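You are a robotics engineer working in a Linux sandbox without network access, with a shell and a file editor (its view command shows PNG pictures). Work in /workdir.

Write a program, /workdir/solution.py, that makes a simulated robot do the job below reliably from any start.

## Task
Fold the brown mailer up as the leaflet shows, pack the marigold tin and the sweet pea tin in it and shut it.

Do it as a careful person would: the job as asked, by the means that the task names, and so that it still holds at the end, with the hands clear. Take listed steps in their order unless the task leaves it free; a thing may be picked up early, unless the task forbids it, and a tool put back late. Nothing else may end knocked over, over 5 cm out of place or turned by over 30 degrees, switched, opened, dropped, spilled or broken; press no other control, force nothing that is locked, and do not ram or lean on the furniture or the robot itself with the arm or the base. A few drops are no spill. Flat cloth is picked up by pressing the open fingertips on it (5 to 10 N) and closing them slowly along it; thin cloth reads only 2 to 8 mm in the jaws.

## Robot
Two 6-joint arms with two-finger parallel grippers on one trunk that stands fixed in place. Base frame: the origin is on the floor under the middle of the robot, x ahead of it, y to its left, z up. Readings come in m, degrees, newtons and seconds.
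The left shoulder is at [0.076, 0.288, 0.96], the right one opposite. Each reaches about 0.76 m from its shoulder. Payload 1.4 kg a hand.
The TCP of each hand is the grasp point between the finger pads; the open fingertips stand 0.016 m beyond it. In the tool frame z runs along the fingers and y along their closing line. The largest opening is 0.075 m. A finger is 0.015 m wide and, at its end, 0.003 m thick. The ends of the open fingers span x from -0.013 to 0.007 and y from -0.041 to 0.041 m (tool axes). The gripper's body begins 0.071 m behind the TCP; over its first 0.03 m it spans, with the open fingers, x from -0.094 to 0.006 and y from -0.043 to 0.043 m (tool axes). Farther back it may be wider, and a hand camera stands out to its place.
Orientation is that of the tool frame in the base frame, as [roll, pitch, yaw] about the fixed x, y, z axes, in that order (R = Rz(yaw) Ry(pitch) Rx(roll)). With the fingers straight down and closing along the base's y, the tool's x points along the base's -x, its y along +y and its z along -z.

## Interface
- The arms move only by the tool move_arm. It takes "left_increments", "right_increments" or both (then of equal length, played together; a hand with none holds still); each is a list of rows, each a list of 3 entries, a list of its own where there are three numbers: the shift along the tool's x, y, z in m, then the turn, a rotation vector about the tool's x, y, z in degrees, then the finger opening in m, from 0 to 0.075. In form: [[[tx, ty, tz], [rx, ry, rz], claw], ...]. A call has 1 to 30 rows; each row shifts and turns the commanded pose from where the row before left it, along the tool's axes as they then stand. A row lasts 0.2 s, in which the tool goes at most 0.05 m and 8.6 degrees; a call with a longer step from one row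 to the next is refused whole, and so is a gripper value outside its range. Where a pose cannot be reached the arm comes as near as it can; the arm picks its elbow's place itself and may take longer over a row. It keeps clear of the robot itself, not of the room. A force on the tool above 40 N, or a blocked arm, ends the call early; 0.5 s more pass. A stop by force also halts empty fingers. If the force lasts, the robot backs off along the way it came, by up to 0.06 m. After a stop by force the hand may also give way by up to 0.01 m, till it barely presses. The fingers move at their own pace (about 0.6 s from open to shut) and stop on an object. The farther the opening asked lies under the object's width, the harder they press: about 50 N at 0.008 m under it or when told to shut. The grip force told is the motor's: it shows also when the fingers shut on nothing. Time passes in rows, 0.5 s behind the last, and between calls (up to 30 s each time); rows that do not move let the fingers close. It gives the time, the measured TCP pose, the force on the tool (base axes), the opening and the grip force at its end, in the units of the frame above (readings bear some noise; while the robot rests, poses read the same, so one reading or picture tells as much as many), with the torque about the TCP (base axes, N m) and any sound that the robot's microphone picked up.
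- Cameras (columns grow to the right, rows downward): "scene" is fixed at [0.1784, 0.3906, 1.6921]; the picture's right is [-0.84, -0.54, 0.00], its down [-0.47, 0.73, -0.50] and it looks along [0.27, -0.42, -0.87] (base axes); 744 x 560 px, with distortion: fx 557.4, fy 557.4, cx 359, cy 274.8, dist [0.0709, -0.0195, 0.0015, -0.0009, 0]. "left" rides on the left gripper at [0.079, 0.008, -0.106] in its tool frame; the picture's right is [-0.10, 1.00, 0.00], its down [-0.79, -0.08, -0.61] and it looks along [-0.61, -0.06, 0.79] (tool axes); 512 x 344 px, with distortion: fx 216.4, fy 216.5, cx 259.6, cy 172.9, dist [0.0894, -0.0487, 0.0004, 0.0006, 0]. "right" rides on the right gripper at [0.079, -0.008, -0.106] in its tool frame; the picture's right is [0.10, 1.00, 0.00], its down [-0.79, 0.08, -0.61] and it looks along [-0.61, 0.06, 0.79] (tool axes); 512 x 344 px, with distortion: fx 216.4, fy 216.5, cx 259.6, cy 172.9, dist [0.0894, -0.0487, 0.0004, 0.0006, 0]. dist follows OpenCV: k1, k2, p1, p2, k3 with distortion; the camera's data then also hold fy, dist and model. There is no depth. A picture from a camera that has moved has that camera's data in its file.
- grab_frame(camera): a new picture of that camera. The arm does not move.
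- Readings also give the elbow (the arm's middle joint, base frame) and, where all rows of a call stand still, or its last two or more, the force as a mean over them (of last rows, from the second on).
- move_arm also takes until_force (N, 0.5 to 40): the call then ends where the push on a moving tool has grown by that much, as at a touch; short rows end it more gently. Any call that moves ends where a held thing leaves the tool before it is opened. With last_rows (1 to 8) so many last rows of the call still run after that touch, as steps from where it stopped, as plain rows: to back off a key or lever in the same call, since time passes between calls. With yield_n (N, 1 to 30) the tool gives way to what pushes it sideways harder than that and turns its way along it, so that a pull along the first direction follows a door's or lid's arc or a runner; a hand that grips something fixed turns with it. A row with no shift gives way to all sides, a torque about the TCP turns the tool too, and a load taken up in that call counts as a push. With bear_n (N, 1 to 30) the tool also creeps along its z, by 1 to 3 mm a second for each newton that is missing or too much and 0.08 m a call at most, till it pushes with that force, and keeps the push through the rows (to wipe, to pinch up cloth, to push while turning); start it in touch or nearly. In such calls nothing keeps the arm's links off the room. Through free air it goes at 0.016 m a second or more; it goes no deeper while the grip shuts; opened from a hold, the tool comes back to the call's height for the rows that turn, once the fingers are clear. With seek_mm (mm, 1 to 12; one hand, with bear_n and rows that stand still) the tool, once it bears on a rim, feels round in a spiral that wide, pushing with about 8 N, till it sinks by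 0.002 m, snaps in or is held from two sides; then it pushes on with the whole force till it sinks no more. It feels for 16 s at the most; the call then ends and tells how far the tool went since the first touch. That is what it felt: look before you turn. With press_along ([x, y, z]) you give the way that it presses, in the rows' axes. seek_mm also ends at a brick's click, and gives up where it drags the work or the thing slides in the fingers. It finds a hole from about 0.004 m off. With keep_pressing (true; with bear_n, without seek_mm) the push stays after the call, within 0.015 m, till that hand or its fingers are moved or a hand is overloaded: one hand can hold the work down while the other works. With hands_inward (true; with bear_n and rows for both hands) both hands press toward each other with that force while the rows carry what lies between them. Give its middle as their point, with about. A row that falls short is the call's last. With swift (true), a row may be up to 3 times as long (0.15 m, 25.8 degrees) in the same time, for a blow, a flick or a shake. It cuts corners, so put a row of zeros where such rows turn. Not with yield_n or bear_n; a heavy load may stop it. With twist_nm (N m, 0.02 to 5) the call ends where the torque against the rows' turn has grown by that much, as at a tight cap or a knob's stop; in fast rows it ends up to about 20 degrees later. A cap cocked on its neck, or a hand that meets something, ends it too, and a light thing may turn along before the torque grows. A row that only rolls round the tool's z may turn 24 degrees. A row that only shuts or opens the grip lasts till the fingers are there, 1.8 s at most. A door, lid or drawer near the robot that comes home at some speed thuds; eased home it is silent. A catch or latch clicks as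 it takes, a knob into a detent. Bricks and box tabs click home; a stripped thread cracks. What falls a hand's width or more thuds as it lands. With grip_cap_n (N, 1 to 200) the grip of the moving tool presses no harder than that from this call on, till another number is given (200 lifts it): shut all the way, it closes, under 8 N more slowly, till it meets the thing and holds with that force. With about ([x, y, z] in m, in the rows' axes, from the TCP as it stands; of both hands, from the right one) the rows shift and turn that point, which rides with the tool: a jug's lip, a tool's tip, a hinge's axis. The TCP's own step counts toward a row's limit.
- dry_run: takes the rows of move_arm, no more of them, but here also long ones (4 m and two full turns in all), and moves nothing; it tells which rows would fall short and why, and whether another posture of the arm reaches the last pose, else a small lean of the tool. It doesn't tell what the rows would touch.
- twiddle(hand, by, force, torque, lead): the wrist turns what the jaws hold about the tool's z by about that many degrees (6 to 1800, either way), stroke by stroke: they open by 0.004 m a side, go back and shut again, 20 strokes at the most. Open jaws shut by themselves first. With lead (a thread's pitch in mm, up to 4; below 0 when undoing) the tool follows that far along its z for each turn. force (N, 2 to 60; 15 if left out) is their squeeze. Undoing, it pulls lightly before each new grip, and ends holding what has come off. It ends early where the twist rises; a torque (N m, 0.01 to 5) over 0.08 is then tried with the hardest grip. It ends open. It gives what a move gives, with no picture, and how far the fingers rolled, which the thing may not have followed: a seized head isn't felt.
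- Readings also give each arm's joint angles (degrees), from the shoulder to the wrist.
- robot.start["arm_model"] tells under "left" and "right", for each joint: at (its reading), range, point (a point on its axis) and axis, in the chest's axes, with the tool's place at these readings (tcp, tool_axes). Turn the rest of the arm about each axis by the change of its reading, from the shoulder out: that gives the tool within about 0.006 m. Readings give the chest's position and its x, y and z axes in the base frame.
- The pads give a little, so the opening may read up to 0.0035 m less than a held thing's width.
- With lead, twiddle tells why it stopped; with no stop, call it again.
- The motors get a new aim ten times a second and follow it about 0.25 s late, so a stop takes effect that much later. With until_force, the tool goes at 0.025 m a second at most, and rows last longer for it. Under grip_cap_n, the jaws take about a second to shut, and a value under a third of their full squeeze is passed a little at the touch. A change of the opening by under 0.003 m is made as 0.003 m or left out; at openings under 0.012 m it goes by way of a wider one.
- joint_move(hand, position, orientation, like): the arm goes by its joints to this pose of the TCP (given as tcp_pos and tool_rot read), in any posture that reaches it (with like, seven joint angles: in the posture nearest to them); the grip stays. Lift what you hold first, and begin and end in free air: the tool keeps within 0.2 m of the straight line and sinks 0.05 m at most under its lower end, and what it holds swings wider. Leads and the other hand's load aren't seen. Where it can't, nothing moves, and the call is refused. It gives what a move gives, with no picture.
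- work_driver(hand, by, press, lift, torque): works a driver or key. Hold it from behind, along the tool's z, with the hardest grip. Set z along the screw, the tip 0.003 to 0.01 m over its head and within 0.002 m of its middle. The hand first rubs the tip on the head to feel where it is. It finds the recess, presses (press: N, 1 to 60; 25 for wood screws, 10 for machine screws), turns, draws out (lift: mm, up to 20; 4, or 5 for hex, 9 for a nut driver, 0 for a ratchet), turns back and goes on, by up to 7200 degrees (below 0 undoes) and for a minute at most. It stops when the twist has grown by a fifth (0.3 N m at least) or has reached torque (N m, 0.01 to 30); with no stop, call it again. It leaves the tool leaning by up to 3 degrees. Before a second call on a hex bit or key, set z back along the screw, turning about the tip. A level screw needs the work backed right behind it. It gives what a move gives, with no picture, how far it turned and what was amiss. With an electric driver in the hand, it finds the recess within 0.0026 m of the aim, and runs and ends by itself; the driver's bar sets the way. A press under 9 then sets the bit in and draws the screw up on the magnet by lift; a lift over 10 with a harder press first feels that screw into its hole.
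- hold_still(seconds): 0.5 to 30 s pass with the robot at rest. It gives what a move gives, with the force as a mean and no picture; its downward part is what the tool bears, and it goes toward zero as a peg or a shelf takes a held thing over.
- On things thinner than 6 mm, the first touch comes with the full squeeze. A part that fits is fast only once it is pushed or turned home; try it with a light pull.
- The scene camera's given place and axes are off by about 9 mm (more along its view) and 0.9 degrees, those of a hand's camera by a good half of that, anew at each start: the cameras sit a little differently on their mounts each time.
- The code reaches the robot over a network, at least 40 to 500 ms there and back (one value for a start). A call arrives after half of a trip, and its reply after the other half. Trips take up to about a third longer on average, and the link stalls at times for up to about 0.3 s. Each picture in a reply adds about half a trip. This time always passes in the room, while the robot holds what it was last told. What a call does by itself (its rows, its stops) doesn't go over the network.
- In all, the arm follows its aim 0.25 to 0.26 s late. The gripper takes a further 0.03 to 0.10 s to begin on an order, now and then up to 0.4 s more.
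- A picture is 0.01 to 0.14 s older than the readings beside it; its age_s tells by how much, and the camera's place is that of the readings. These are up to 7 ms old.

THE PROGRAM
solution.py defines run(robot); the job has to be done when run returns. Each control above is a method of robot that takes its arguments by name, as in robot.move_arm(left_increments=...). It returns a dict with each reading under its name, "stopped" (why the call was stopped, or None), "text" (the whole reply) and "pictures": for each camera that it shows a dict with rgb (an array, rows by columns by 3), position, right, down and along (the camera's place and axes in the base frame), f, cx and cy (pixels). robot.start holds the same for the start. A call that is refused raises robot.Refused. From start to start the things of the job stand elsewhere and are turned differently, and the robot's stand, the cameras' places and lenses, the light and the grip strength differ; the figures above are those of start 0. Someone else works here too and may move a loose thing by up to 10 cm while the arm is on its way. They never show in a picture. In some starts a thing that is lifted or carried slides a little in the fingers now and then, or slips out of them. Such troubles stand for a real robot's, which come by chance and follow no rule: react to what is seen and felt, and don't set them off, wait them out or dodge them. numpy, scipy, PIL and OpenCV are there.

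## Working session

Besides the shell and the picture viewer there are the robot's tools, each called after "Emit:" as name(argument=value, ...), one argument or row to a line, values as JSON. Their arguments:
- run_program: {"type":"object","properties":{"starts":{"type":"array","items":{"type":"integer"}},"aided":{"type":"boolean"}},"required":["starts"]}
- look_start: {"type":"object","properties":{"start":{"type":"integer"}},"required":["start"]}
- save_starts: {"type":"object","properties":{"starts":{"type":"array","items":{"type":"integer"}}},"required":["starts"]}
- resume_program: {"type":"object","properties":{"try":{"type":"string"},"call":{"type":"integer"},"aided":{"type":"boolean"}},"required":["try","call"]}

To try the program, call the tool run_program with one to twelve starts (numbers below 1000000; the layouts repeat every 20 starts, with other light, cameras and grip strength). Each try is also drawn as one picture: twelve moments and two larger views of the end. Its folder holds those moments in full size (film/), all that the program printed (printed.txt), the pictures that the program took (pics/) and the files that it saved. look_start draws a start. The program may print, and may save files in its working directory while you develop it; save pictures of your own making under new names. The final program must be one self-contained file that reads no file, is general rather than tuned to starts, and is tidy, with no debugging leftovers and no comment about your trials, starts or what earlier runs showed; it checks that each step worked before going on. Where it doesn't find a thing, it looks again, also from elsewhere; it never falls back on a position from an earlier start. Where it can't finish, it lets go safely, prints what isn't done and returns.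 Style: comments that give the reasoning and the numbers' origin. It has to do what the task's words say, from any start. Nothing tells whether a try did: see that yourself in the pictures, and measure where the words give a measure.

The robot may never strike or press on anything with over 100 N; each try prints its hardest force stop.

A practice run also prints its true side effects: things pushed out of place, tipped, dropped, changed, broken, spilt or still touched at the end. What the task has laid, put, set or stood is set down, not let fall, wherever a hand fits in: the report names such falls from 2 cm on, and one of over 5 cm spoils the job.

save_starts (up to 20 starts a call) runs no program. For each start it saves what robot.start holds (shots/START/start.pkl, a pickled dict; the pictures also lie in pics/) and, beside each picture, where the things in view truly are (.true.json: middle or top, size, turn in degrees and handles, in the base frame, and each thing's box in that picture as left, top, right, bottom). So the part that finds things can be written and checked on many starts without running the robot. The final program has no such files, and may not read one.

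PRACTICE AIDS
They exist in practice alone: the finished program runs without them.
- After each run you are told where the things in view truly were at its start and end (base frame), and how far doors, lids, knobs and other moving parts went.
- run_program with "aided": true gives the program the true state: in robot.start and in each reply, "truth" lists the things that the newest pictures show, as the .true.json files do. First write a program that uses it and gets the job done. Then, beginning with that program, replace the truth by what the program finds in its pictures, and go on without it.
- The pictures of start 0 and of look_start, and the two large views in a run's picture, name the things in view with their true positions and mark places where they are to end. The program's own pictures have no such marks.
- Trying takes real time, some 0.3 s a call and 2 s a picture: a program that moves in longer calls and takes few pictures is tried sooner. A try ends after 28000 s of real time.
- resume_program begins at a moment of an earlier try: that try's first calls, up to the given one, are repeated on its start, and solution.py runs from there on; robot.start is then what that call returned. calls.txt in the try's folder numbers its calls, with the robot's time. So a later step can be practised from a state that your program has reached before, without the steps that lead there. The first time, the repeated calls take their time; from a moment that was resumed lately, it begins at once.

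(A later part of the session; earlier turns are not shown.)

```bash
cd /workdir/src; cat l_watch.py l_xsurvey.py x_dev.py z1.py y_ck.py t1.py; cat ../ck.py
```

```text
def sightings(arm, target, distances):
    """Tool poses that have the target above the fingers in the hand's picture: from all round, in all rolls."""
    camera = arm.mount @ pose(0 * Z, turn(X, 18))
    axes = np.array([turn(Z, way) @ turn(Y, 180 - slant) @ turn(Z, roll)
                     for way in range(0, 360, 30) for slant in (10, 27, 44) for roll in range(0, 360, 30)])
    return np.concatenate([pose(target - distance * axes[:, :, 2], axes) @ inverse(camera) for distance in distances])


class Watcher(Bench):
    """Takes the pictures, and keeps what is known of the box up to date."""

    def __init__(self, robot):
        super().__init__(robot)
        self.scene, self.casts = camera_pose(robot.start["pictures"]["scene"]), {}
        self.doubts = dict(scene=(15, 1.5), left=(15, 4), right=(15, 4))      # in mm and degrees, till calibrated
        self.trail = []         # where else the box may have been left on a slide
        self.locked = {}        # the folds that the latched side walls hold

    def look(self, camera):
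        picture, arm = self.robot.grab_frame(camera=camera)["pictures"][camera], self.arms.get(camera)
        if arm:     # the picture comes with a fresher reading of the arm's pose
            arm.q = arm.chain.solve(camera_pose(picture) @ inverse(arm.given_mount), arm.q)[0]
        parts = [BEAM_POINTS] + [part for each in self.arms.values() for part in each.parts(each is not arm)]
        view = View(picture, arm.pose() @ arm.mount if arm else self.scene, self.doubts[camera], parts, self.casts.get(camera))
        self.casts[camera], view.name = view.cast, camera
        view.discount(lambda spots: np.all([spots[:, 0] > self.edge, np.linalg.norm(spots[:, :2] - (350, 100), axis=1) < 650] +
                                           [thing.beside(spots) > 12 for thing in self.things.values()], 0))
        return view

    def look_at(self, target, arms=None, distances=(300, 370, 450), liking=lambda arm, poses: 0, room=35):
        """Takes a picture from the best of the poses in reach: near, liked, and not far from where the arm is."""
        choices = []
        for arm in arms or self.arms.values():
            poses = sightings(arm, target, distances)
            slack = arm.slack(poses)
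            poses, slack = poses[slack > 2], slack[slack > 2]
            far = np.linalg.norm((poses @ arm.mount)[:, :3, 3] - target, axis=1)
            way = abs(arm.chain.rough(poses)[0] - arm.aim) @ vec(1, 1, 1, 0.5, 0.5, 0.2)
            merits = np.minimum(slack, 8) - far / 20 - way / 40 + liking(arm, poses)
            choices += [(merit, arm, T) for merit, T in zip(merits, poses)]
        rooms = {arm: self.room_for(arm, 75) for arm in self.arms.values()}
        for _, arm, T in sorted(choices, key=lambda choice: -choice[0]):
            if rooms[arm](T[None]) > room and apply(T, HAND_CORNERS)[:, 2].min() > TABLE + 50:
                with suppress(NoWay):
                    self.travel(arm, T, 75)
                    return arm, self.look(arm.hand)
        raise Trouble("no hand can get a view")

    def look_round(self, shape, points, views):
        """One more view of these points of the box: from where they are least hidden, and well off the views so far."""
        target = (points.min(0) + points.max(0)) / 2

        def liking(arm, poses):
            eyes, which = np.unique(np.round((poses @ arm.mount)[:, :3, 3]), axis=0, return_inverse=True)
            shown = np.array([1 - (shape.hits(eye, points) < -1.2).any(0).mean() for eye in eyes])
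            near = cdist(eyes - target, [view.camera[:3, 3] - target for view in views] + [Z], "cosine").min(1)
            return (25 * shown + np.minimum(np.degrees(np.arccos(1 - near)), 55) / 3)[which]

        return self.look_at(target, None, (260, 320, 400), liking)[1]

    def inspect(self):
        """Finds out how the box lies and is folded: as it was, or as one of the guesses has it, or in between."""
        worked = {name for guess in self.guesses for name in guess}
        self.angles = {**dict.fromkeys(worked, 0), **self.angles}
        states = [Shape(self.box, {**self.angles, **guess, **self.locked}) for guess in [*self.guesses, {}]]
        shown = [k for k, name in enumerate(NAMES) if name in worked or not worked]
        points, views = states[0].points[np.isin(EDGE_PANEL[states[0].used], shown)], []
        for searches in (SEARCHES[2:], SEARCHES[1:], SEARCHES):
            for _ in range(2):
                views.append(self.look_round(states[0], points[::len(points) // 40 + 1], views))
                self.park(self.arms[views[-1].name])
            views.append(self.look("scene"))
            box = max([self.box, *self.trail], key=lambda box: Shape(box, states[0].angles).score(views))
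            shape, fitted = max((estimate(Shape(box, state.angles), views, worked, self.locked, searches) for state in states),
                                key=lambda pair: pair[0].score(pair[1]))
            if agreement(shape, fitted)[0] > 0.55:
                self.box, self.angles, self.guesses, self.trail = shape.box, {**shape.angles, **self.locked}, [], []
                return
            worked, views = set(self.angles), views[-3:]
        raise Trouble("the pictures do not show how the box stands")

    def aim_at_box(self, arm):
        """A hand's own camera tells best where the box is for that hand."""
        doubt = [5, 5, 2] + [2 if name in self.angles and name not in self.locked else 1e-3 for name in HINGES]
        shape, _, views = fit(Shape(self.box, self.angles), [self.look(arm.hand)], doubt, (16, 12, 8, 5, 3, 2, 2))
        share, count = agreement(shape, views)
        if share > 0.5:
            self.box = shape.box
        elif count > 40 and share < 0.35:
            raise Trouble("the box is not where it was")


FIXED = np.full(3 + len(HINGES), 1e-3)


class Surveyor(Watcher):
    """Finds what is on the table, and measures the robot against the flat blank."""

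    def __init__(self, robot):
        super().__init__(robot)
        self.packed = {}        # where in the box each tin has been seen

    def survey(self):
        for _ in range(3):
            self.find_blank()
            views = self.measure_arms()
            if views:
                return self.find_things(views)
        raise Trouble("the pictures of the flat mailer do not agree with each other")

    def measure_arms(self):
        """Calibrates both arms and the scene camera. Returns the views, or None if the blank was moved meanwhile."""
        shots, touches, views = [], [], []
        for arm in self.arms.values():
            self.park(arm.partner)
            postures = [arm.chain.home]
            for distances in [(340, 420)] * 2 + [(210, 260, 340)] * 6:
                views += self.add_shot(arm, distances, postures, shots)
                self.box, misses = calibrate(shots, touches, self.box)
            if sum(shot[0] is arm and miss < 6 for shot, miss in zip(shots, misses)) < 5 or sum(np.greater(misses, 6)) > 2:
                return None
            shots = list(compress(shots, np.less(misses, 6)))
            touches.append(self.touch(arm))
            self.box = calibrate(shots, touches, self.box)[0]
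        for arm in self.arms.values():
            self.park(arm)
            self.doubts[arm.hand] = (1, 0.25)
        for view in views:
            view.camera = self.box @ view.camera
        seen = self.camera_on_blank(self.look("scene"))
        if seen:
            self.scene, self.doubts["scene"] = self.box @ seen[0], (4, 0.4)
        return views

    def find_things(self, views):
        """The table's edge, the leaflet beyond the blank, and the tins on their board."""
        x, y, _ = placement(self.box)
        views.append(self.look("scene"))
        self.edge = find_edge(views, (x, y))
        leaflet = find_leaflet(views[-1:], (x + 300, y, 0))
        if leaflet is None:
            leaflet = find_leaflet([self.look_at(vec(x + 250, y, TABLE + 60), distances=(450, 520))[1]], (x + 300, y, 0))
        if leaflet is not None:
            self.things["leaflet"] = Thing(leaflet @ pose(200 * X), vec(200, 220), 4, 280, 0.5)
        for name in TINS:
            self.seek_tin(name, views[-1:])
        a, b = (self.things[name].place[:2, 3] for name in TINS)
        self.things["board"] = Thing(placed(*(a + b) / 2, angle_of(*b - a) + 90), vec(55, 100), 0, BOARD)
        self.note_board(self.look_at(vec(*(a + b) / 2, TABLE))[1])

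    def note_board(self, view):
        board = self.things.get("board")
        place = board and find_board([view], placement(board.place))
        if place is not None:
            board.place = place

    def note_tin(self, name, view, near, span):
        """Looks for a tin round a place; it stands on the board, unless it is seen off it, or in the box."""
        foot, place = BOARD, find_tin(name, [view], near, span, BOARD)
        if place is not None and "board" in self.things and self.things["board"].beside(place[:3, 3]) > 0:
            foot, place = 0, find_tin(name, [view], place[:2, 3], 24, 0)
        if place is None:
            return None
        self.things[name], spot = Thing(place, vec(0, 0), TIN_RADIUS, foot + TIN_HEIGHT), apply(inverse(self.box), place[:3, 3])
        self.packed.pop(name, None)
        if (abs(spot[:2]) < (60, 33)).all():       # the inside, less a tin's radius, and 7 mm for what is seen amiss
            self.packed[name] = spot
            del self.things[name]
        return place[:3, 3]

    def seek_tin(self, name, views):
        """Finds a tin roughly in these views or in new ones from all over the table, and then from close by."""
        far = (self.look_at(vec(max(x, self.edge + 150), y, TABLE), distances=(400, 460))[1]
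               for x, y in product((350, 520), (-150, -350, 100, 350)))
        for view in chain(views, far):
            near = self.note_tin(name, view, (self.edge + 250, 0), 480)
            if near is not None:
                view = self.look_at(near + 30 * Z, distances=(230, 300, 400), liking=lambda arm, poses: -20 * (poses @ arm.mount)[:, 2, 2])[1]
                self.note_board(view)
                if self.note_tin(name, view, near[:2], 60) is not None:
                    return
            self.things.pop(name, None)
            self.packed.pop(name, None)
        raise Trouble(f"the {name} is nowhere to be seen")

    def find_blank(self):
        views = [self.look("scene")]
        for arm in self.arms.values():
            self.park(arm)
        for x, y in ((330, 150), (330, 400), (330, -150), (450, 100)):
            arm, view = self.look_at(vec(x, y, TABLE), distances=(400, 460), liking=lambda arm, poses: -poses[:, 0, 3] / 20)
            views += [view, self.look("scene")]
            self.park(arm)
            place = search(views, lambda view: view.card, FLAT, (380, 100, 0), (210, 420, 174), (21, 21, 12))[0]
            found = [self.blank_in(view, place) for view in views]
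            place, share = max(found, key=lambda pair: pair[1])
            if share > 0.6:
                self.box = placed(*place)
                # Till the leaflet is found, the hands keep to this side of the blank's far end.
                self.things["leaflet"] = Thing(placed(place[0] + 500, place[1], 0), vec(300, 600), 0, 330, 0.3)
                return
        raise Trouble("the mailer is nowhere to be seen")

    def blank_in(self, view, near):
        """Where one view has the blank, and the share of it that it shows there."""
        for spans, steps in (((64, 64, 16), (8, 8, 4)), ((9, 9, 4), (3, 3, 1))):
            near, share = search([view], lambda view: view.card, FLAT, near, spans, steps)
        return near, share

    def camera_on_blank(self, view):
        """The view's camera in the blank's frame and the covariance of that, or None if it does not show the blank."""
        place, share = self.blank_in(view, placement(self.box))
        view.camera = self.box @ inverse(placed(*place)) @ view.camera
        shape, covariance, (view,) = fit(Shape(self.box, {}), [view], FIXED, (30, 30, 24, 18, 14, 10, 7, 5, 3, 2, 2))
        agreed, count = agreement(shape, [view])
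        if share > 0.25 and agreed > 0.6 and count > 50:
            return inverse(self.box) @ view.camera, covariance[-6:, -6:]
        return None

    def add_shot(self, arm, distances, postures, shots):
        """Looks at the blank in a posture that differs as much as may be from the earlier ones.
        Returns the view, if it is any good, with its camera in the blank's frame."""
        unlike = lambda arm, poses: cdist(*(q * vec(1, 1, 1, 1, 1, 0.35) for q in (arm.chain.rough(poses)[0], postures))).min(1) / 3
        view = self.look_at(apply(self.box, 30 * Y), [arm], distances, unlike)[1]
        postures.append(arm.q)
        seen = self.camera_on_blank(view)
        if seen:
            # The joints' play adds about 1 mm and 0.3 degrees to what the picture leaves open.
            weights = np.linalg.inv(np.linalg.cholesky(seen[1] + np.diag(np.repeat((1, 0.3), 3) ** 2)))
            marks = fingertip_marks(arm.gap)
            pixels = [find_fingertip(view.picture, near) for near in project(view.picture, arm.mount, marks)]
            found = [pixel is not None for pixel in pixels]
            shots.append((arm, arm.q, seen[0], weights, marks[found], np.reshape(list(compress(pixels, found)), (-1, 2)), view.picture))
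            view.camera = seen[0]
        return [view] if seen else []

    def touch(self, arm):
        """Sets the shut fingertips lightly on the card, which tells their length."""
        stroke = floor_hold(product((-110, 0, 110), (-30, 30)))
        plan = Step({}, stroke, hands=[arm.hand]).plan(self.box, self, -100)
        if not plan:
            raise Trouble(f"the {arm.hand} hand cannot reach the mailer")
        grip = plan[1]
        grip.come()
        grip.play("near", step=20, free=True)
        arm.settle()
        grip.play([Key(CARD * Z, force=-4 * Z)], step=3)
        touch = arm, arm.q, apply(inverse(grip.chosen), apply(grip.chosen, 16 * Z) * [1, 1, 0])
        grip.play("away", step=10)
        return touch


import pickle, base64, zlib
np.set_printoptions(precision=1, suppress=True, linewidth=200)
class Spy:
    def __init__(s, robot): s.r=robot; s.start=robot.start; s.Refused=robot.Refused; s.n=0; s.log=[]; s.pics=[]; s.truth={}; s.arms={}; s.note(robot.start); s.tag=''
    def note(s, r):
        s.now={t['name'].replace('brown mailer ',''):t for t in r.get('truth') or []}; s.truth.update(s.now)
    def __getattr__(s, name):
        f=getattr(s.r,name)
        def g(**kw):
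            r=f(**kw); s.n+=1; s.note(r)
            for l in r.get('text','').split('\n'):
                if any(w in l.lower() for w in('click','thud','sound','heard','crack')): say('  ['+l[:60].replace('heard: ','')+']')
            if name=='grab_frame':
                s.pics.append(dict(cam=kw['camera'],tag=s.tag,n=s.n,pic=r['pictures'][kw['camera']],truth=dict(s.truth),fresh=list(s.now),arms={h:dict(q=a.q.copy(),told=a.told.copy(),T=a.pose(),gap=a.gap,mount=getattr(a,'mount',None)) for h,a in s.arms.items()}))
< truncated lines 267-315 >
...Job.look(B,camera); B.robot.pics[-1].update(camera=v.camera,doubt=B.doubts[camera],cast=v.cast); return v
    def survey(B):
        Job.survey(B)
        if B.mock(): B.edge=B.box[0,3]-125
        B.K=B.box@inverse(B.robot.box()) if B.aided() else None
        say('survey',B.robot.n,ints(placement(B.box)),'edge %.0f'%B.edge,*[short(n)+' '+ints(placement(t.place)) for n,t in B.things.items()],'scene',B.doubts['scene'][0])
    def event(B,kind,f):
        e=dict(kind=kind,box=B.box,angles=dict(B.angles),guesses=list(B.guesses),trail=list(B.trail),locked=dict(B.locked),things=deepcopy(B.things),edge=B.edge,first=len(B.robot.pics),n=B.robot.n,task=B.task); B.ev.append(e); bad=None
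        try: f()
        except Trouble as t: bad=t
        e.update(last=len(B.robot.pics),got=(B.box,dict(B.angles)),agree=W.agree,true=B.true() if B.K is not None else None); return e,bad
    def inspect(B):
        if B.mock():
            M=B.robot.r; M.box=B.box; M.angles.update(B.guesses[0] if B.guesses else {}); B.clicked|=set(SIDES); B.angles={**M.angles,**B.locked}; B.guesses=[]; B.trail=[]
            return
        e,bad=B.event('inspect',lambda:Job.inspect(B)); o=[]
        if e['true']:
            box,A=e['true']; d=placement(inverse(box)@B.box); err={n:B.angles.get(n,0)-a for n,a in A.items() if TN[n] in B.robot.now}
            o=['%s=%.0f'%(short(n),a) for n,a in A.items() if abs(a-B.last.get(n,0))>3 and not B.last.update({n:a})]+['|']+['%s%+.0f'%(short(n),x) for n,x in err.items() if abs(x)>5]
            if abs(d*[1,1,3]).max()>10: o.append('d'+ints(d))
            if B.robot.truth['brown mailer']['tilt']: o.append('TILT%s'%B.robot.truth['brown mailer']['tilt'])
            if B.HELP and not B.mock() and (bad or max(map(abs,err.values()),default=0)>12 or abs(d*[1,1,3]).max()>25):
                o.append('HELP'); B.angles={n:a for n,a in A.items() if n in B.angles}|B.locked; B.guesses=[]; B.trail=[]; bad=None; B.box=box if abs(d*[1,1,3]).max()>12 else B.box
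        else: o=['%s=%.0f'%(short(n),a) for n,a in B.angles.items() if abs(a-B.last.get(n,0))>4 and not B.last.update({n:a})]
        slid=haul(placement(e['box']),placement(B.box))
        say(' ',len(B.ev)-1,'%.2f'%W.agree[0]+'*'*((e['last']-e['first'])//3-1),*o,'slid%.0f'%slid if slid>12 else '')
        if bad: raise bad
    def aim_at_box(B,arm):
        if B.mock(): return
        e,bad=B.event('aim',lambda:Job.aim_at_box(B,arm)); d=haul(placement(e['box']),placement(B.box))
        if W.agree[0]<.5 or d>8: say('  aim',len(B.ev)-1,'%.2f/%.0f'%W.agree,'%.0f'%d)
        if bad and not(B.HELP and e['true'] and haul(placement(e['true'][0]),placement(B.box))<25): raise bad
    def slide_toward(B,goal): say('  to',ints(goal)); Job.slide_toward(B,goal)
    def note_tin(B,name,view,near,span):
        if B.mock() and B.task.startswith('pack') and span==120 and np.allclose(near,B.box[:2,3]): B.packed[name]=vec(72*TINS.index(name)-36,0,0); return
        r=Job.note_tin(B,name,view,near,span)
        if B.task: say('  tin',None if r is None else ints(B.packed.get(name,r)[:2]))
        return r
    def attempt(B,task,later):
        B.task=task.name; R=B.robot; save_state(B); say('%d %s'%(R.n,short(task.name)))
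        if B.stop and B.stop(task): raise KeyboardInterrupt
        try: Job.attempt(B,task,later)
        except Trouble as t: say('  !',str(t)[:110],[f.name for f in traceback.extract_tb(t.__traceback__)][2:5]); raise
    def begin(B,grip,holder=None):
        say('  '+grip.arm.hand[0],'%.0f'%np.degrees(np.arccos(-grip.G[2,2]))); return Job.begin(B,grip,holder)
def save_state(B):
    d={k:v for k,v in B.__dict__.items() if k not in('robot','arms','tasks','charts','stop','ev','survey')}; R=B.robot
    arms={h:{k:v for k,v in a.__dict__.items() if k not in('robot','chain','partner')}|{'chain':a.chain.__dict__} for h,a in B.arms.items()}
    d['things']={n:t.__dict__ for n,t in B.things.items()}; W.states[R.n]=pickle.dumps(dict(n=R.n,arms=arms,obj=d,truth=R.truth))
def thing(d): t=Thing.__new__(Thing); t.__dict__.update(d); return t
from copy import deepcopy
W.states={}
def make(robot):
    if 'CK' in globals():
        R,d=restore(robot); B=Dev.__new__(Dev); B.__dict__.update(d); B.robot=R; B.arms=R.arms; B.things={n:thing(t) for n,t in d['things'].items()}; B.charts={}; B.tasks=[]; B.list_tasks(); B.survey=lambda:None
    else: R=Spy(robot); B=Dev(R); R.arms=B.arms; B.task=''; B.last={}
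    B.ev=[]; return R,B
def run(robot):
    R,B=make(robot); t=time.process_time(); end='DONE'
    if 'setup' in globals(): setup(B)
    try:
        with redirect_stdout(io.StringIO()):
            try: B.finish()
            except (Trouble,robot.Refused) as e: end='STOP %s'%e
            B.stand_clear()
    except KeyboardInterrupt: end='halted'
    except Exception as e: end='CRASH %r %s'%(e,[(f.name,f.line[:80]) for f in traceback.extract_tb(e.__traceback__)][-3:])
    for e in B.ev: e['things']={n:t.__dict__ for n,t in e['things'].items()}
    R.save(); pickle.dump(B.ev,open('ev.pkl','wb')); pickle.dump(W.states,open('states.pkl','wb'))
    open('story.txt','w').write(''.join((' ;'+l[1:] if l[0]==' ' else '\n'+l).rstrip() for l in LOG).replace(';  ',';').replace('; ',';')+'\n'+end+'\n')
    print(end,R.n,'calls, cpu %.0f'%(time.process_time()-t),'again:',{short(k):len(v) for k,v in B.tried.items() if len(v)>1},'help',sum('HELP' in l for l in LOG))
import io
from contextlib import redirect_stdout

CK='eJzNWgdYFNfapquAyo2oxIpGufYSsYvnXFE3ilgAMSpGF3aW2WXZXbYIWBeNfRQDGxXsBVtsMYioxLMokqgJoiCoIEjTYAGsif0/M7OzBWEluT7//8/z6M6c8p2vnfd7zwwau+/be1ox10JtN8paqvXJouz4inClln62kxBCFXtH8qUCLWlHOciEQiWh0lKtpOpweXSf2SEyBdEnXC1RifgKBT9aSznPVhAhMqlSpVCHqLTxWsqeGamlGkkF7JB4rY/VMq23dbB2hdZP283H2sdhmZZ0ouwFqmg5QU+xEQ7RrlrJ9tpS1iO0EydOHP8eX8x/PlYqbfAq737LQfFgXl9rXXZQ8tgatwMgSFHUM6DiGFDs/W7720lvwbr2od1tj1vrdiXNv7pr9H2kxdMohxCJKCRMiVWgrCO0pCPZlFaGbG6qSmssvP1i3pxtOd66ycq5Bdc8BsGD0/L5K+8HQHkj0aIzbn4wd/fFG4edp8GyJ9qnX+R76hjhdiqZRFCHUDsfu+WMWM2YaT9HvRtXhQpHztq+NSkXubjcjft+0UAkpC8PJXTssmL19O25KP5WcXgIrAJHLu60PxR2APxGX3s0UNZs7xBty/UoDhR+Gd9+P/jPQRhZ8bwaJSbg6/paaGXxqgGMmvZCmSKEqENPW9Z4N0Yb4Ts0gLlyWO2ENqyRDiqZIkJtaXpqh2UPpqRuA9yyjHIJB9gA2Iby5Voe9GPaEii7UIUIP4NTzGMi1ShEFh7OJJsFL8qj0lc+mlSFjsLEzcdiclFy6tG8vkHRIDF3cFiWTAnXlx58MFmZiy6F3G5e5l0Fxv7Av6jLPAysX1+KOZ2ogdLFzzTPWiSgcY8vzxD0/wEc3T9zwKvH1Sgq7kXliScN9KItXxRuIYFi/+yfz4vy1h3vJXbaEz4IrlrVJXX65QCY38bKp6ydH+y/tl3FoKbT4Ld+ffy3eukTyDYS74/6ZerXR/X8gtq/bFLK1Uryo0I/emm4GzYJ1FKlWkFoV9EgwRfQIMHszfqXOfqm8FZ89g1AFikzuv/nBLr1qFnl2IX30LzeL5wP3i5DawpmXYnxu4Wc/XJP9SipYJLFx7p+eUs9fCObnbkAmv4e4xf2rgTMjP3XnMnkBXC2IlUDyByQ8nq4Y9KZDKA7emDJoqSrjC/UVCOZnJCKpKF0BuoYcyh7Ikql4GvJxpSDMoQv4SswApGtvRuHjE2wCplcCrTL8crYTBm/rqS08rFlk5L1i324TC1VWUxe/+mN4P4xJ9G9io2zd7WpRL0HL14yYGcZKiY7Pvo90B/m3ne/3ryoGiRXWB3p//5HJB7FF8atOIwuBZc8eSvuAssXp//gFswHB1sfD5l6sgz9JOpUEuRZCbY+jT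sWFD1T16DkdQoVzSWksz+u7eRLeef/PfMUSovpn/KgVyXqU+F0aNriMjT6Rp/S4Ep/uOD94R9P5leDQ2RX3/42yWj46djo7z2Ooh2lIq/OazvAg6PPbrpp0w9s2r7ryx6bytD4i/5LkyZUgqiO+wY8l81omLb2ISRfJNVXIll4XdjDpcWLbkGx5wZ6wu745zk5ADrm75Z7vZoKGQRr5QcZRAsJhAwmfe4J2WyWiMJFKmVdYn1sWEfMYRUKZhV2JyD7PJV91gTpn93Y3zm1+q2mmvfr9P2aIMN8VhG5TCStRxF9nq3HdnULaj4RBjbrfXwrUsDf6dKQSsHJScLmyaf9YanDgkVuUxT6BdfB3lFXp633EMAq2/W3MsLkbHt5HIw+6C1dnh8FfwyfIlz6jGA9kxQHfaYvH5LXez70eOMHZMMErOcWfQfd46kty4qj4PuRZediyvUG1KxnFbfjRxGW1a4nwMhuQ272g8554EnhyBZzHKoMRePvtv/lNOPVSPycc7KxOKdzHpK3cD19Nj0SXM04u/HJPSEaH7tlygjnpaCrzxi3re+rAVewZRKL+d/PP0D3+H01auepdh+aEQKO+v0UKM0Vgh6ZLzdP7jIXPotxWbB3bQhIs7npvR2LTZzgb/1j06VowYZ76bfTCXihVfO+XrahaHnS16d6Oi5FIzKn08uzpfWXBpaaRmq5QhRK1rVTP54X804cvzmzSQD06j0h/TdkzItkBSrxahQA45JSIq7i9iXpGa/+6hgPrfpV5lV09oRXyLQzo3QKOO75nmNDn22AOkmvx0m+A3S60qjprXG79GGHGTVtN8Ga8fs3pHT0hCUrdpIvsJze7TsVyg5sYvPCXklIlXi/imhE5ULOIqp9pEKkrMskjkbs1wUn6xqP1VlpurVbN2kLqgl5KBddFjCVUq2m7FmXYFAgHchTZKP6MSEq1eHnTF4ayFKHpi9vXAI2bOz1+RXfg+ibCdYXZp24Aw7AO1+Vv6xBQTlNtvVY6MosQLbzsSLb1y9zXhpa9/Wi0bpDUPZgFzUQCgseXbqVHwD7uvtNggv94JCrVXtDzgVC17sjonO292VldrGUafPTwiu2PX2Ikn2rvyoaVQDWd3O06z+VBJ50ppxXwMCzQSfGgQLQ85vmiQGPH4L2X31RNbntZsT0r9DoPP5c3NFzE4Wan+ySmTFsIwq7dCe/9dtqxOTBm4ZlGtmz/nCwZPApYNncRY4csvO+rH8et8J81yO8knlaxP5+y84biusww21/J4cZSCA53JKfRj1aWPa4+iE6/SKtaOiUAtDvnmAxuTwG7EtL2zT1ugKWT4zeMe6rAjAlJWGA9OFDsK5Moi6P3YWOfHHY+sIOje6PHa1afpaxES3o3qF11fWtCIStXzL5VTWq+CJ5pcJlXcP8NKr+zPBeG3uxKHa0TnOP8B/9eiAM7Tq15K8rAVDxc8qU/hF+cM3qkTf6ZgTCvH85ddqRq8+McZ+W9JGTPy3fI6etIr/+OMcbt2tVq2ZJaejQipnj7/U9iZw3wzUnA+6irDZtMu7cLEJVZJb/pcl56Ned595ED83/KMd7tXVNaOHCn1HRoBLHvJF/gD2lYreVGPsDTjV91clLBzrDO52b9rwIunx/qWrQhhOMPDUpNHA7MpQFnmWacZPWZr1nqRwZXj+LIxW0sSpL6TfrQZ5qdvBp0PFxdvPhrpWo9evd+3cllKH7Q9Nj1ywPgLZ7u/rzcquBKD4/MsMuGZRKyUETh/8Iurkl3tCOaak76LFuClWuRKuFLc8cxfSNJ4n47c2ASnB3y+YD1n0bRt/I+ZY0VPS4te7c2VRQQY3dJ+5TiU56+BVTmjJUk6fx8MnyhzniK9t236wGw0Z/3SRr4U9gie2hgu0LjwCrtc7nPvfsoHsJ/Kb36zcSPXoQW+KPKVvCd8cdlmHKptuZrhyf2DDKRi6hcfnbj2ShBupK5mE42DkEPpyCT41tAyDTvt4P0rTNcV8gy9/EkN0la/6vCRoZZ6kCR3hhbWt84cHH13yDdQodV4GT/lx71KunPzyzed+wcqlSv+I6OHzl1u6qDgQc6jT/VknvSLZdFwfbxkTNQhmRMCwxcsuuC4t1DNAeiIPDyoWp1mXRcH5/bYtHcRpW/pLvYHaq3L1LTiR0+uZZyz3XF7NynrHMjEz4B6QMyL4bc94pogQ8kXuN8cy9byBZf7e9YOOS9T/l3EeZ73q1TpWXAMXg4CPf/7ISCSapKbf3EWBJ4t43XVAsmhDd+pfqd9XMBiZ3WEruYnXRyGLMn+wTjo1quloC/pz2+tWeuxHAbU7HrafbqeHb6O6uca/DwFLZgX4v31UD9xurvKL2x6JJsAX//NPFuoHnfWtWdVCgLTte9/h2Ryx6PyiceIxXZlhuVg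Or5L5/kgXrnq0++/6lP5SviUmYg9u5LAi8uy2k8St/OOeQ96nDSKFbUuNyv6U75mHfHl264O4AWDwiRSfA4ze+9E4ofYp52OXiQRu2D9BVL5senoPH+3atLh3YbhPU/LBpRdb9AXDAzcBdf+L2gbFNdnfU8zDyiBkD0wPh8fqLdn/J6+ev3ozB3Gv13rDjy8CvcSPHO/zKcS81ZSsLFjPnMdtgWZRFAj1KmZcpCC0GG2Z9E/G25IEhNd5fWex5JWcu1LcjbhzXfydn6rOxReJ6AqIvd+4rGhQwyoEvDZUQ7FtNe6FCRh96GYe0XRZDEmO7Q5aSOjGU0l0klRIK/YCvg2I3JdR00g9wpN+ImvWnjlm9IGVQT7ZfTTUKVRNKJV5plpZyUJEiaSi7aCMJwRdKCPZtqr1cwq/z/ZvRa5mhf2k75lQDybQRm+ecO404ezYLBrtdWLka6tsBN47rL9ekbcu+Ivw0XrMj+RJhHWrasEniwg4WscI0YfojrIIvEKmVWh87yoEkGIru62bNvCaSanngDjtJTTmH87G3ZRKBu4o92otnWeOKbcEnZjaYXD/ovG7968G8WjbVGpct0X0Kn4gFdSpp7hHjxUwJw1N4cBirv1jCPI3SP4XjJx/sjabKSIJQucsJ/qdxx/C5lt3hIvx/7Q77YBlfIWiQG9zLnXO2Hy9FW4/YFrX6q9JgJuOG+Ciob0fcOHMrRP9rbtD46EVNhwY3+HD2e1iZ2a+m7AhBKHdsDoyZn/yFh1gPQfbKEEJqGTzeBdn5S4c9AjuGXHRc1yoHDWv1cObVM1dB9hnnrKAfRbqL6VcOxze9hVJdf7k5JKkCzXw+5LNBe8qA1mP1gsHz1usaX1oZPa4oAhyJPiBKoSrQvW1PMgv33UMlCyfMGLV5R4NcQtmH8JUqBvzEW2jviEhXykboafyuQ7p9+FXH226/VdMRbHUSiffhed52I9qNSGNasHV2htbevWRp5uOGqJx/5sadMrRm7EqoNS5x7VRunJpyEMjUwSZq+tjxwE32FEov52PNA9msWbRUcbo1DV32KgVfJGEgXiILCSPoRKUc5HzuFveL8B3lFCKTSIgQlUgmVeInASHkqyUqgYj9LtY4WC2S4M2upF8u029C4rXLaM9Qn8sVIiXhriIJd2O5cRdK+HK8ZP0lm0n4Fko4Y0t83+tPBHDH9FnrW0imMSWbT7UxCjUpch+XWuj7u+udpwr4lzPVI3aPAG6wqlIvl3FSXY1SmarKyetWv8Dk3M0bJ92dC7unlbz1LRdD8S+t/V5GTWQJfr2zqn/uNPXx5bkw/FJfKXVbDDu/LbzRQsDOIqgWRjVU6pAwTguqBY6Tvj0YR8c9ki9hwuZqbGfV5jo+FzIFifM8M4ngK7Cz6N425r3s1Lq6WQ/Xmt22Vnft6SbKsuL1RrRU4Cwyb9bPMDFDL1I/pZVhirFdP+czcxsi6W8h9OK1lOPamwYTUoHBsYw6dJ4zLWYFnF7V0GNezGgxElkkzjZmWZGAbnFWkmqVSQOmTsyXWbxvYvGGUPGVYVpxNd5ueHNgIGF4kyn74sHu7Asoc9LGgz3YZrEPA6w92b2spqx9LEKm36O3P9m/rwYyJ3j03e5YY5U4s/pkQqa1LoJtB9w4rlv37NX55wpry1Xko1eN/usUBg61imRsdQ5WyCKl2MciCTaL+fIh5YcT2lodlAOuBioFQe85HsgvHi6Y0e4QD1zSLf1MunEtD9xLGbMTPxCUnVI0Tz/qQpn/n1k3W/PAGXpw4/48MCfY99rjA28IyjaaH6nl6SaxauEwYISiP5U7CmUy1WyVTD57Hivj3hHXeSW8I/jm7Nxfk4d+TdRF6LraYBnmzeJ/4zZGQgHWodWKnjz0+/HezQLtPueBPxTH3DM27yXE3bkxP3TOrpjzn1UmN4nbmfUIcU8bOrxfadi62cuGKaa9uYl/NO7vURl1Hd/c7ttm+9lIrJ4DRlqRgDAq1sLUke76XsoWG8maeMOF9spBHrhs4zzu9DcDjbYaFdTRWg2ewAPJaeJFLwu+0OvFObBOXscsXqvd6JZ8JoKNeSiTXsol+B+5xdeqwW5pYgRGg3KtzDxjHGDUspBJnH/zwJWtTPRMEs0+XDYXn39wLqsVTG3jR4mUrEeLUqc8WNYhlYcednt+LjaoO4/LfzxLLporU7HDbuHEorMLZDE55moi3FYqw/mp0U+jmtAgMpv+pMvMhIFsj1EuDoAZkBttbGNmo/kgo503aD27veCB6/Tv8/MmqjSi/yRGwpz02KG0a3Pf8UDevmraKcahfPEYekW9Q8Q8TjjnBYNfDGqLx3FjbjI7eRMP5K7x/j7GoatRqtjHxsRS8QT9jLp80JwxT6ZWYUvNI93uQy+YDDP6IZfO7s5XeS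CHXd1EjX9u23Ww4NF3pJIHrnnJd+c7ev0j22zp8mGwx8XcHtxltOEOl7PX6Ix1i/+oDfWnq9GG21xeZMerMAS8+kc2OJqQEIMprc1MMRlhtChHxaAOD2Ric/A9XvyehM6TeixCnEXAgkW57OcYHvhl7SS6nNS2iCupFi1qZs6ATOtXWzO7ao0zL2fFdH4ojvHAec7QendfMVNMbHggncGOr0x2nwVEMkQWfZCmZohUhHf226cp2NGMzM8+QCRuWsMRiQ6lO11rLCGSYZBJzDEKdLndF+8eJjrtP8lOzEliKAEWSpeFuRdrx5wDXIsxd2FjWQtmlLRS7euIuSnOqA2kwJsxjwfSOMAxKDLP1LoFXEbXH0DxIk7oLcyEsLNwbtAI/faZiVANbR332VEcY8E6NmoYUVhqbClqhkHGqN3mKFe+gTdxKvgxY9g047bxTTrEbXZ8mhJSFMiIxYUJbxDMZGoH12C+xQ1tfuIx2t/2Q/uNo4wOyMY0ySdzPw9cNZjGQZWJA65w/NUI0WxLvQ54wLJ97GGmhETwUBbrCRMHZNN7d8wuLD6IcZfJ2n+3hrKH5o/WUJNhRhdc4zh5HgNVznW7wFAL8zlE05O2/yoHcnA77sQbXO+m2qCuP0w1BNTNkEv5YQ7UGmXc3IVMdi/mgRRDufrvN3chR2lTPshuZnOjF+wfr1rc3M2UBMGcT9yN7x2Z2NbuMEZT/5KIhy4ZyAv+H9+a8PQ0LjIX9YPBclZJjqePZ1X5gKcbTldc7LGK0YQEH6LdVb2VpEihMq2otbvMi+hdjsXkGQ4ULFUh6L+1VeBEZWohO3YgQ8l4yIBXnAJM9309kKKbBfTBY5Qxg9nZ+rxG2eyJBc9mj0dsd5k+odFVjtP+wSYEgYste7TES7CpQTnhhJpdW71yxoCJPHSdqcIy44mM6a7Qt6ICDhTMuu8yygt4qJBhFZ2MmcLO1tdTdJVGqn01xm6CaiIREUq2qhuCib1PMG9E8NxK2sNTHvLQDWx3UlmA6bHYRUpEussl6nB3MZ/+Z4KdH3YZ86ucy537sQxq4X1+iI5FtEl+HX984DUOgMlNGmsadwztYlV3ft3nTlhVdJXNrqDxrdZLKePublfH7jaBeMP2zuPIJRMl3xwTfIs04ls+x+mO0btGvscU4utGAQ7iEQfxwADxBhS4zuXrKSYFx5usrTGDeEso4GL6YvTjBMYU5I0Yx+XWUTYBTGDBxAm3GQ7Xlgf2GTg2c2YMrNcJDYJCLmVOcOLNoRB2bYAT9CBvSnQsMXfDOHPQKeHicfH0NxhTqiww91LGTy488CuHGn+TuetfEhhsMGPuJZwrLmcyx/L/irk3Mb5cruddiXGAcSeXsnsMn6wYRefXzf1KuSNGbm10qq/uN+R4WnKNRoZwTABqm99w6qNW9/kfnlDXWg=='
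import sys
def variant(B,name,N,F,first,need):
    edge,out,L=PRISED[name]; edge=vec(*edge,0); R=B.robot
    g=prise_step(name,B.angles).plan(B.box,B)[1]; B.begin(g); a=g.arm; o=[]
    def key(gap,reach,tilt,height=CARD,F=0):
        swing=tilted(out,tilt)
        return Key(edge+(reach-gap-FINGER)*out+height*Z+swing@out*(gap/2+FINGER),swing,gap,-F*Z)
    def note(): o.append('%.0f|%.0f'%(a.grip,R.truth[TN[name]]['now']))
    n=NOTCH
    g.play('near',step=20,free=True); a.settle(); g.play([key(L+7*n,7,3,F=N)],step=3); bias=0
    for k in range(1,9):
        gap=L+(7-k)*n; g.play([key(gap,max(0,7-k*n),3+bias,F=N)],step=3); bias+=np.clip(.2*(a.grip-N*.32),-.6,.6)
        if k>3: o.append('%.0f'%a.grip)
        if 7-k<=first and a.grip>=need: break
    o.append('k%d'%(7-k))
    for j,t in enumerate((-5,-13)): g.play([key(gap,0,t,F=F)],swing=8.1); note()
    g.play([key(gap,0,-3,F=F*.6),key(gap,0,-3,F=2)],swing=5); g.play([key(gap,0,-3,12)],step=4); g.play([key(L+4*n,8,0,14)])
    return '%s%.0f '%(a.hand[0],np.degrees(np.arccos(-g.G[2,2])))+' '.join(o)
def setup(B):
    def finish():
            for v in((22,16,1,8),(16,10,1,6),(22,16,2,7)):
                say('%s'%(v,))
                for rep in range(7):
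                    try: r=variant(B,'tuck',*v)
                    except Trouble as e: r='T '+str(e)[:40]; B.withdraw(B.arms['left']); B.withdraw(B.arms['right']); B.inspect()
                    except TypeError: r='-'
                    say(' %s'%r)
    B.finish=finish
import sys,glob,pickle,zlib,base64
d=sorted(glob.glob(f'/workdir/runs/{sys.argv[1]}*'))[0]; S=pickle.load(open(d+'/states.pkl','rb'))
open('/workdir/src/y_ck.py','w').write('\nCK=%r\n'%base64.b64encode(zlib.compress(S[int(sys.argv[2])])).decode()); print(d)
```

```bash
cd /workdir; cat runs/079_start17/story.txt; echo; cat runs/079_start9/story.txt; cat dev/st.py; sed -n 1,22p src/z1.py | cut -c1-260; sed -n 14,43p src/x_dev.py | cut -c1-240
```

```text
survey 76 359,63,-79 edge 257 l 903,112,-4 mt 387,-270,0 spt 478,-256,0 b 433,-263,99 scene 4
76 plif ;l 0 ;1 0.93 li=11 |
101 prif ;r 6 ;3 0.94 ri=8 |
122 pff ;to 375,90,15 ;l 0 ;6 0.95 | ;l 0 ;8 0.91 f=15 |
166 ptf ;l 12 ;10 0.96 t=12 |
190 rbw ;to 375,30,0 ;l 0 ;13 0.93 | slid27 ;to 375,30,0 ;l 0 ;16 0.93 | slid13 ;to 375,30,0 ;l 0 ;19 0.92 | slid45 ;to 375,30,0 ;l 0 ;22 0.90 | slid22 ;l 10 ;25 0.84 b=88 l=-9 lbe=-38 rbe=-38 |
296 rfw ;r 0 ;28 0.85 f=90 lfe=-37 rfe=-37 |
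319 flbei ;to 375,30,-90 ;l 0 ;30 0.84 | ;l 0 ;33 0.82 b=83 lbe=76 |
358 flfei ;l 0 ;36 0.83 f=83 lfe=84 |
383 frbei ;r 0 ;39 0.86 b=73 rbe=79 |
405 frfei ;r 8 ;42 0.85 f=77 rfe=81 |
429 rlf ;l 18 ;45 0.85 lo=47 lt=7 li=15 | lt+15 li-16 HELP
453 rlfi ;l 18 ;48 0.83 b=78 lo=53 lt=24 li=70 | lt+28 li-26 HELP
489 rlfi ;l 18 ;51 0.82 f=85 b=83 lo=35 li=74 | lt+18 li-16 HELP
519 rlfi ;to 350,120,-90 ;l 0 ;53 0.83 f=89 | ;l 24 ;56 0.83 lo=28 | lt+20 li-19 HELP
566 rlf ;l 18 ;59 0.86 | li+6
592 prif ;! there is no place for the box where the arms can work on it ['arrange', 'best_place'] ;60 0.84 | lt-6 li+7
599 rlf ;l 18 ;63 0.85 | li+8
628 rlf ;to 350,60,-105 ;l 0 ;65 0.82 | lt-8 li+8 ;l 18 ;68 0.75 | lt+41 li-40 HELP
666 rlf ;l 18 ;71 0.76 | lt+10 li-8
687 rlf ;to 350,0,-90 ;l 0 ;73 0.82 | lt+9 li-8 ;l 18 ;76 0.82 | lt+7 li-7
727 rlf ;l 18 ;79 0.82 | lt+8 li-7
750 rlfi ;to 375,0,-120 ;l 0 ;81 0.82 | ;l 24 ;84 0.80 lt=20 |
799 rlf ;l 24 ;87 0.83 |
STOP 8 attempts to raise the left flap have failed


survey 79 305,168,-94 edge 209 l 849,183,6 mt 431,-230,0 spt 356,-176,0 b 391,-205,-126 scene 4
79 plif ;l 0 ;1 0.91 li=14 |
102 prif ;l 0 ;3 0.90 ri=14 |
127 pff ;to 350,90,15 ;l 0 ;6 0.93 | slid28 ;l 0 ;8 0.89 f=6 |
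172 pff ;l 0 ;10 0.89 f=20 |
194 ptf ;l 0 ;12 0.92 t=14 |
219 rbw ;! there is no place for the box where the arms can work on it ['arrange', 'best_place'] ;13 0.92 |
226 rbw ;! there is no place for the box where the arms can work on it ['arrange', 'best_place'] ;14 0.92 |
233 rbw ;! there is no place for the box where the arms can work on it ['arrange', 'best_place'] ;15 0.91 |
240 rbw ;! there is no place for the box where the arms can work on it ['arrange', 'best_place'] ;16 0.92 |
247 rbw ;! there is no place for the box where the arms can work on it ['arrange', 'best_place'] ;17 0.91 |
254 rbw ;! there is no place for the box where the arms can work on it ['arrange', 'best_place'] ;18 0.91 |
261 rbw ;! there is no place for the box where the arms can work on it ['arrange', 'best_place'] ;19 0.92 |
268 rbw ;! there is no place for the box where the arms can work on it ['arrange', 'best_place'] ;20 0.91 |
STOP 8 attempts to raise the back wall have failed
exec(open('/workdir/dev/vis.py').read())
def job_at(path,n,s=17):
    S=pickle.load(open((path if path[0]=='/' else rdir(path))+'/states.pkl','rb')); ck=pickle.loads(S[n]); B=Job(Fake(s))
    for h,d in ck['arms'].items(): a=B.arms[h]; a.chain.__dict__.update(d.pop('chain')); a.__dict__.update(d)
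    B.__dict__.update(ck['obj']); B.things={n:thing(t) for n,t in B.things.items()}; return B
def thing(d): t=Thing.__new__(Thing); t.__dict__.update(d); return t
def events(run): return pickle.load(open(rdir(run)+'/ev.pkl','rb'))
ints=lambda v:','.join('%.0f'%x for x in v)


import time, traceback
class W: pass
TN={'front':'front wall','back':'back wall','lid':'lid','tuck':'tuck flap'}
for s_ in('left','right'): TN.update({s_+' outer':s_+' outer wall',s_+' top':s_+' wall top',s_+' inner':s_+' inner wall',s_+' wing':s_+' lid wing',s_+' front ear':s_+' front ear',s_+' back ear':s_+' back ear'})
def short(n): return ''.join(w[0] for w in n.split() if w!='the')
LOG=[]
def say(*a): LOG.append(' '.join(map(str,a)))
def ints(v): return ','.join('%.0f'%x for x in v)
_agree=agreement
def agreement(*a): W.agree=r=_agree(*a); return r
_choose=Stroke.choose
class Dev(Job):
    HELP=True; ev=[]; K=None; last={}; stop=None; cks=()
    def mock(B): return hasattr(type(B.robot.r),'mock')
    def aided(B): return 'brown mailer' in B.robot.truth
    def true(B): R=B.robot; return B.K@R.box(),{n:R.truth[t]['now'] for n,t in TN.items() if t in R.truth}
    def look(B,camera):
        v=Job.look(B,camera); B.robot.pics[-1].update(camera=v.camera,doubt=B.doubts[camera],cast=v.cast); return v
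    def survey(B):
        Job.survey(B)
                s.pics.append(dict(cam=kw['camera'],tag=s.tag,n=s.n,pic=r['pictures'][kw['camera']],truth=dict(s.truth),fresh=list(s.now),arms={h:dict(q=a.q.copy(),told=a.told.copy(),T=a.pose(),gap=a.gap,mount=getattr(a,'mount',None)) for h
            elif name!='dry_run':
                s.log.append(dict(n=s.n,name=name,kw={k:v for k,v in kw.items() if 'incr' not in k},hand=[k[:-11] for k in kw if 'incr' in k],cmd={h:a.command.copy() for h,a in s.arms.items()},aim={h:a.aim.copy() for h,a in s.arms.items()},
            return r
        return g
    def angles(s):
        return ' '.join('%s=%.0f'%(''.join(w[0] for w in n.split()),t['now']) for n,t in s.now.items() if 'now' in t and abs(t['now'])>.5)
    def box(s):
        m=s.truth['brown mailer']; return pose([m['centre'][0]*1e3,m['centre'][1]*1e3,740],turn(Z,s.yaw()))
    def yaw(s):
        y=s.truth['brown mailer']['yaw']; ys=[y]
        for n,o in(('back wall',0),('front wall',180),('left outer wall',-90),('right outer wall',90),('lid',0),('tuck flap',0)):
            if n in s.now: a=s.now[n]['axis']; ys.append(y+(np.degrees(np.arctan2(a[1],a[0]))+o-y+180)%360-180)
        return np.median(ys)
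    def save(s):
        pickle.dump(s.pics,open('log.pkl','wb')); pickle.dump(s.log,open('mov.pkl','wb'))
def hand(yaw=0, lean=(0,0)):
    return from_rotvec([-lean[1],lean[0],0])@turn(Z,yaw)@np.diag([-1.,1,-1])
def tip(p,R,pt=(0,0,16)): return pose(np.array(p,float)-R@np.array(pt,float),R)
def checkpoint(R,name,obj):
    arms={h:{k:v for k,v in a.__dict__.items() if k not in('robot','chain','partner')}|{'chain':a.chain.__dict__} for h,a in R.arms.items()}
    pickle.dump(dict(n=R.n,arms=arms,obj=obj,truth=R.truth),open('ck_%s.pkl'%name,'wb')); print('CK',name,R.n)
def restore(robot):
    ck=pickle.loads(zlib.decompress(base64.b64decode(CK))); R=Spy(robot); R.n=ck['n']; R.truth={**ck['truth'],**R.truth}
    for h,d in ck['arms'].items():
        a=Arm.__new__(Arm); a.__dict__.update(d); a.robot=R; a.push=np.r_[a.push,0,0,0][:6]; a.chain=Chain.__new__(Chain); a.chain.__dict__.update(d['chain']); R.arms[h]=a
    R.arms['left'].partner=R.arms['right']; R.arms['right'].partner=R.arms['left']
    return R,ck['obj']
def snap(R,cam,tag=''):
    R.tag=tag; return R.grab_frame(camera=cam)['pictures'][cam]
```

```bash
cd /workdir; cat dev/mockbot.py | cut -c1-220; cat dev/mockck.py | cut -c1-220; nproc; ls dev
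```

```text
# kinematic stand-in with drawn pictures: catches Python errors before a real try
import sys,os,pickle,runpy,io,contextlib,numpy as np,cv2,time,glob,json
from scipy.spatial.transform import Rotation
g=runpy.run_path('/workdir/solution.py')['run'].__globals__; globals().update({k:v for k,v in g.items() if not k.startswith('__')})
class Mock:
    mock=True; Refused=OSError
    def __init__(s,n):
        s.st=st=pickle.load(open(f'/workdir/shots/{n}/start.pkl','rb')); s.start=st; s.T={}; s.q={}; s.op={}; s.ch={}; s.mount={}; s.t=0; s.calls=0; s.npics=0; s.tr={}
        for f in glob.glob(f'/workdir/shots/{n}/pics/*.true.json'):
            t=json.load(open(f)); s.tr.update({x['name']:x for x in (t if isinstance(t,list) else t.get('things',t))})
        for h in('left','right'): a=Arm(s,h); s.T[h],s.q[h],s.op[h],s.ch[h],s.mount[h]=a.told,a.q,.075,a.chain,a.mount
        m=s.tr['brown mailer']; s.box=placed(m['centre'][0]*1e3,m['centre'][1]*1e3,m['yaw']); s.angles={}; st['truth']=list(s.tr.values())
    def reply(s):
        r=dict(stopped=None,text='',t=s.t,truth=list(s.tr.values())); s.calls+=1
        for h,T in s.T.items():
            s.q[h]=s.ch[h].solve(T,s.q[h])[0]
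            r.update({h+'_tcp_pos':T[:3,3]/1e3,h+'_tool_rot':Rotation.from_matrix(T[:3,:3]).as_euler('xyz',degrees=True),h+'_joint angles':np.insert(s.q[h],2,0),h+'_wrist_force':[0,0,0],h+'_torque':[0,0,0],h+'_opening':s
        return r
    def move_arm(s,**kw):
        for h in s.T:
            for t,r,o in kw.get(h+'_increments',[]):
                assert np.linalg.norm(t)<=.05 and np.linalg.norm(r)<=8.6 and 0<=o<=.075,(t,r,o)
                s.T[h]=s.T[h]@pose(np.array(t)*1e3,from_rotvec(r)); s.cap=kw.get('grip_cap_n',getattr(s,'cap',0)); s.op[h]=.052 if s.cap==25 else o; s.q[h]=s.ch[h].solve(s.T[h],s.q[h])[0]; s.t+=.2
        s.t+=.8; return s.reply()
    def joint_move(s,hand,position,orientation,**kw):
        s.T[hand]=pose(np.array(position)*1e3,Rotation.from_euler('xyz',orientation,degrees=True).as_matrix()); return s.reply()
    def hold_still(s,**kw): s.t+=kw['seconds']; return s.reply()
    def dry_run(s,**kw): return {}
    def grab_frame(s,camera):
        p=dict(s.st['pictures'][camera]); s.npics+=1
        if camera!='scene':
            C=s.T[camera]@s.mount[camera]; p.update(position=C[:3,3]/1e3,right=C[:3,0],down=C[:3,1],along=C[:3,2]); im=np.full_like(p['rgb'],190)
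            def poly(P,col):
                P=P[(P-C[:3,3])@C[:3,2]>15]
                if len(P)>2: cv2.fillPoly(im,[np.round(8*np.clip(project(p,C,P),-3000,3000)).astype(np.int32)],col,cv2.LINE_AA,3)
            for n,T in panel_poses(s.angles).items(): poly(apply(s.box@T,RIMS[n]),(200,168,130))
            if 'marigold tin' in s.tr and 'sweet pea tin' in s.tr:
                cs=[np.array(s.tr[n]['centre'])*1e3 for n in TINS]; poly(apply(placed(*(cs[0]+cs[1])[:2]/2,angle_of(*(cs[0]-cs[1])[:2])+90),[(55,100,11),(-55,100,11),(-55,-100,11),(55,-100,11)]),(200,168,130))
                for c,col in zip(cs,((235,120,45),(130,80,170))): poly(c+ring(26.5,13),col)
            for sd in(-1,1): poly(apply(s.T[camera],[(6.2,sd*(s.op[camera]*500+y),z) for y,z in((0,16),(2.4,16),(25,-45),(0,-45))]),(50,50,50))
            p['rgb']=im
        return dict(pictures={camera:p},truth=list(s.tr.values()))
os.makedirs('/tmp/mock',exist_ok=True); os.chdir('/tmp/mock')
Arm.settle=lambda s,tolerance=0:None; Arm.learn=lambda s,b:None; Arm.command_for=lambda s,q,push:s.chain.forward(q)
if __name__=='__main__':
  for n in [int(a) for a in sys.argv[1:] if a!='-v']:
    M=Mock(n); t=time.time(); LOG.clear()
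    try: run(M)
    except Exception:
        import traceback; e=sys.exc_info(); print([(f.name,f.line[:100]) for f in traceback.extract_tb(e[2])][-3:],repr(e[1]))
    print(open('story.txt').read() if '-v' in sys.argv else '','mock',n,'sim %.0f s, %d calls, %d pics, cpu %.0f s'%(M.t,M.calls,M.npics,time.time()-t))
# runs a resumed experiment on the kinematic mock
import sys; sys.argv=[sys.argv[0]]+sys.argv[1:]
src=open('/workdir/dev/mockbot.py').read().split("if __name__")[0]; exec(src)
ck=pickle.loads(zlib.decompress(base64.b64decode(CK))); M=Mock(int(sys.argv[1])); M.tr.update({k if k.startswith('brown') or 'now' not in v else 'brown mailer '+k:v for k,v in ck['truth'].items()})
for h,d in ck['arms'].items(): M.T[h],M.q[h]=d['command'],d['aim']; M.op[h]=d['opening']/1e3
M.box,M.angles=ck['obj']['box'],dict(ck['obj']['angles']); run(M); print(open('story.txt').read()[-int(sys.argv[2]):])
2
base0.py
cam.py
drags.py
e1.py
e2.py
e3.py
e3r.py
e4r.py
e5r.py
e6r.py
flat0.py
kin.py
mockbot.py
mockck.py
pre.py
prises.py
sheet.py
st.py
sub.py
vis.py
```

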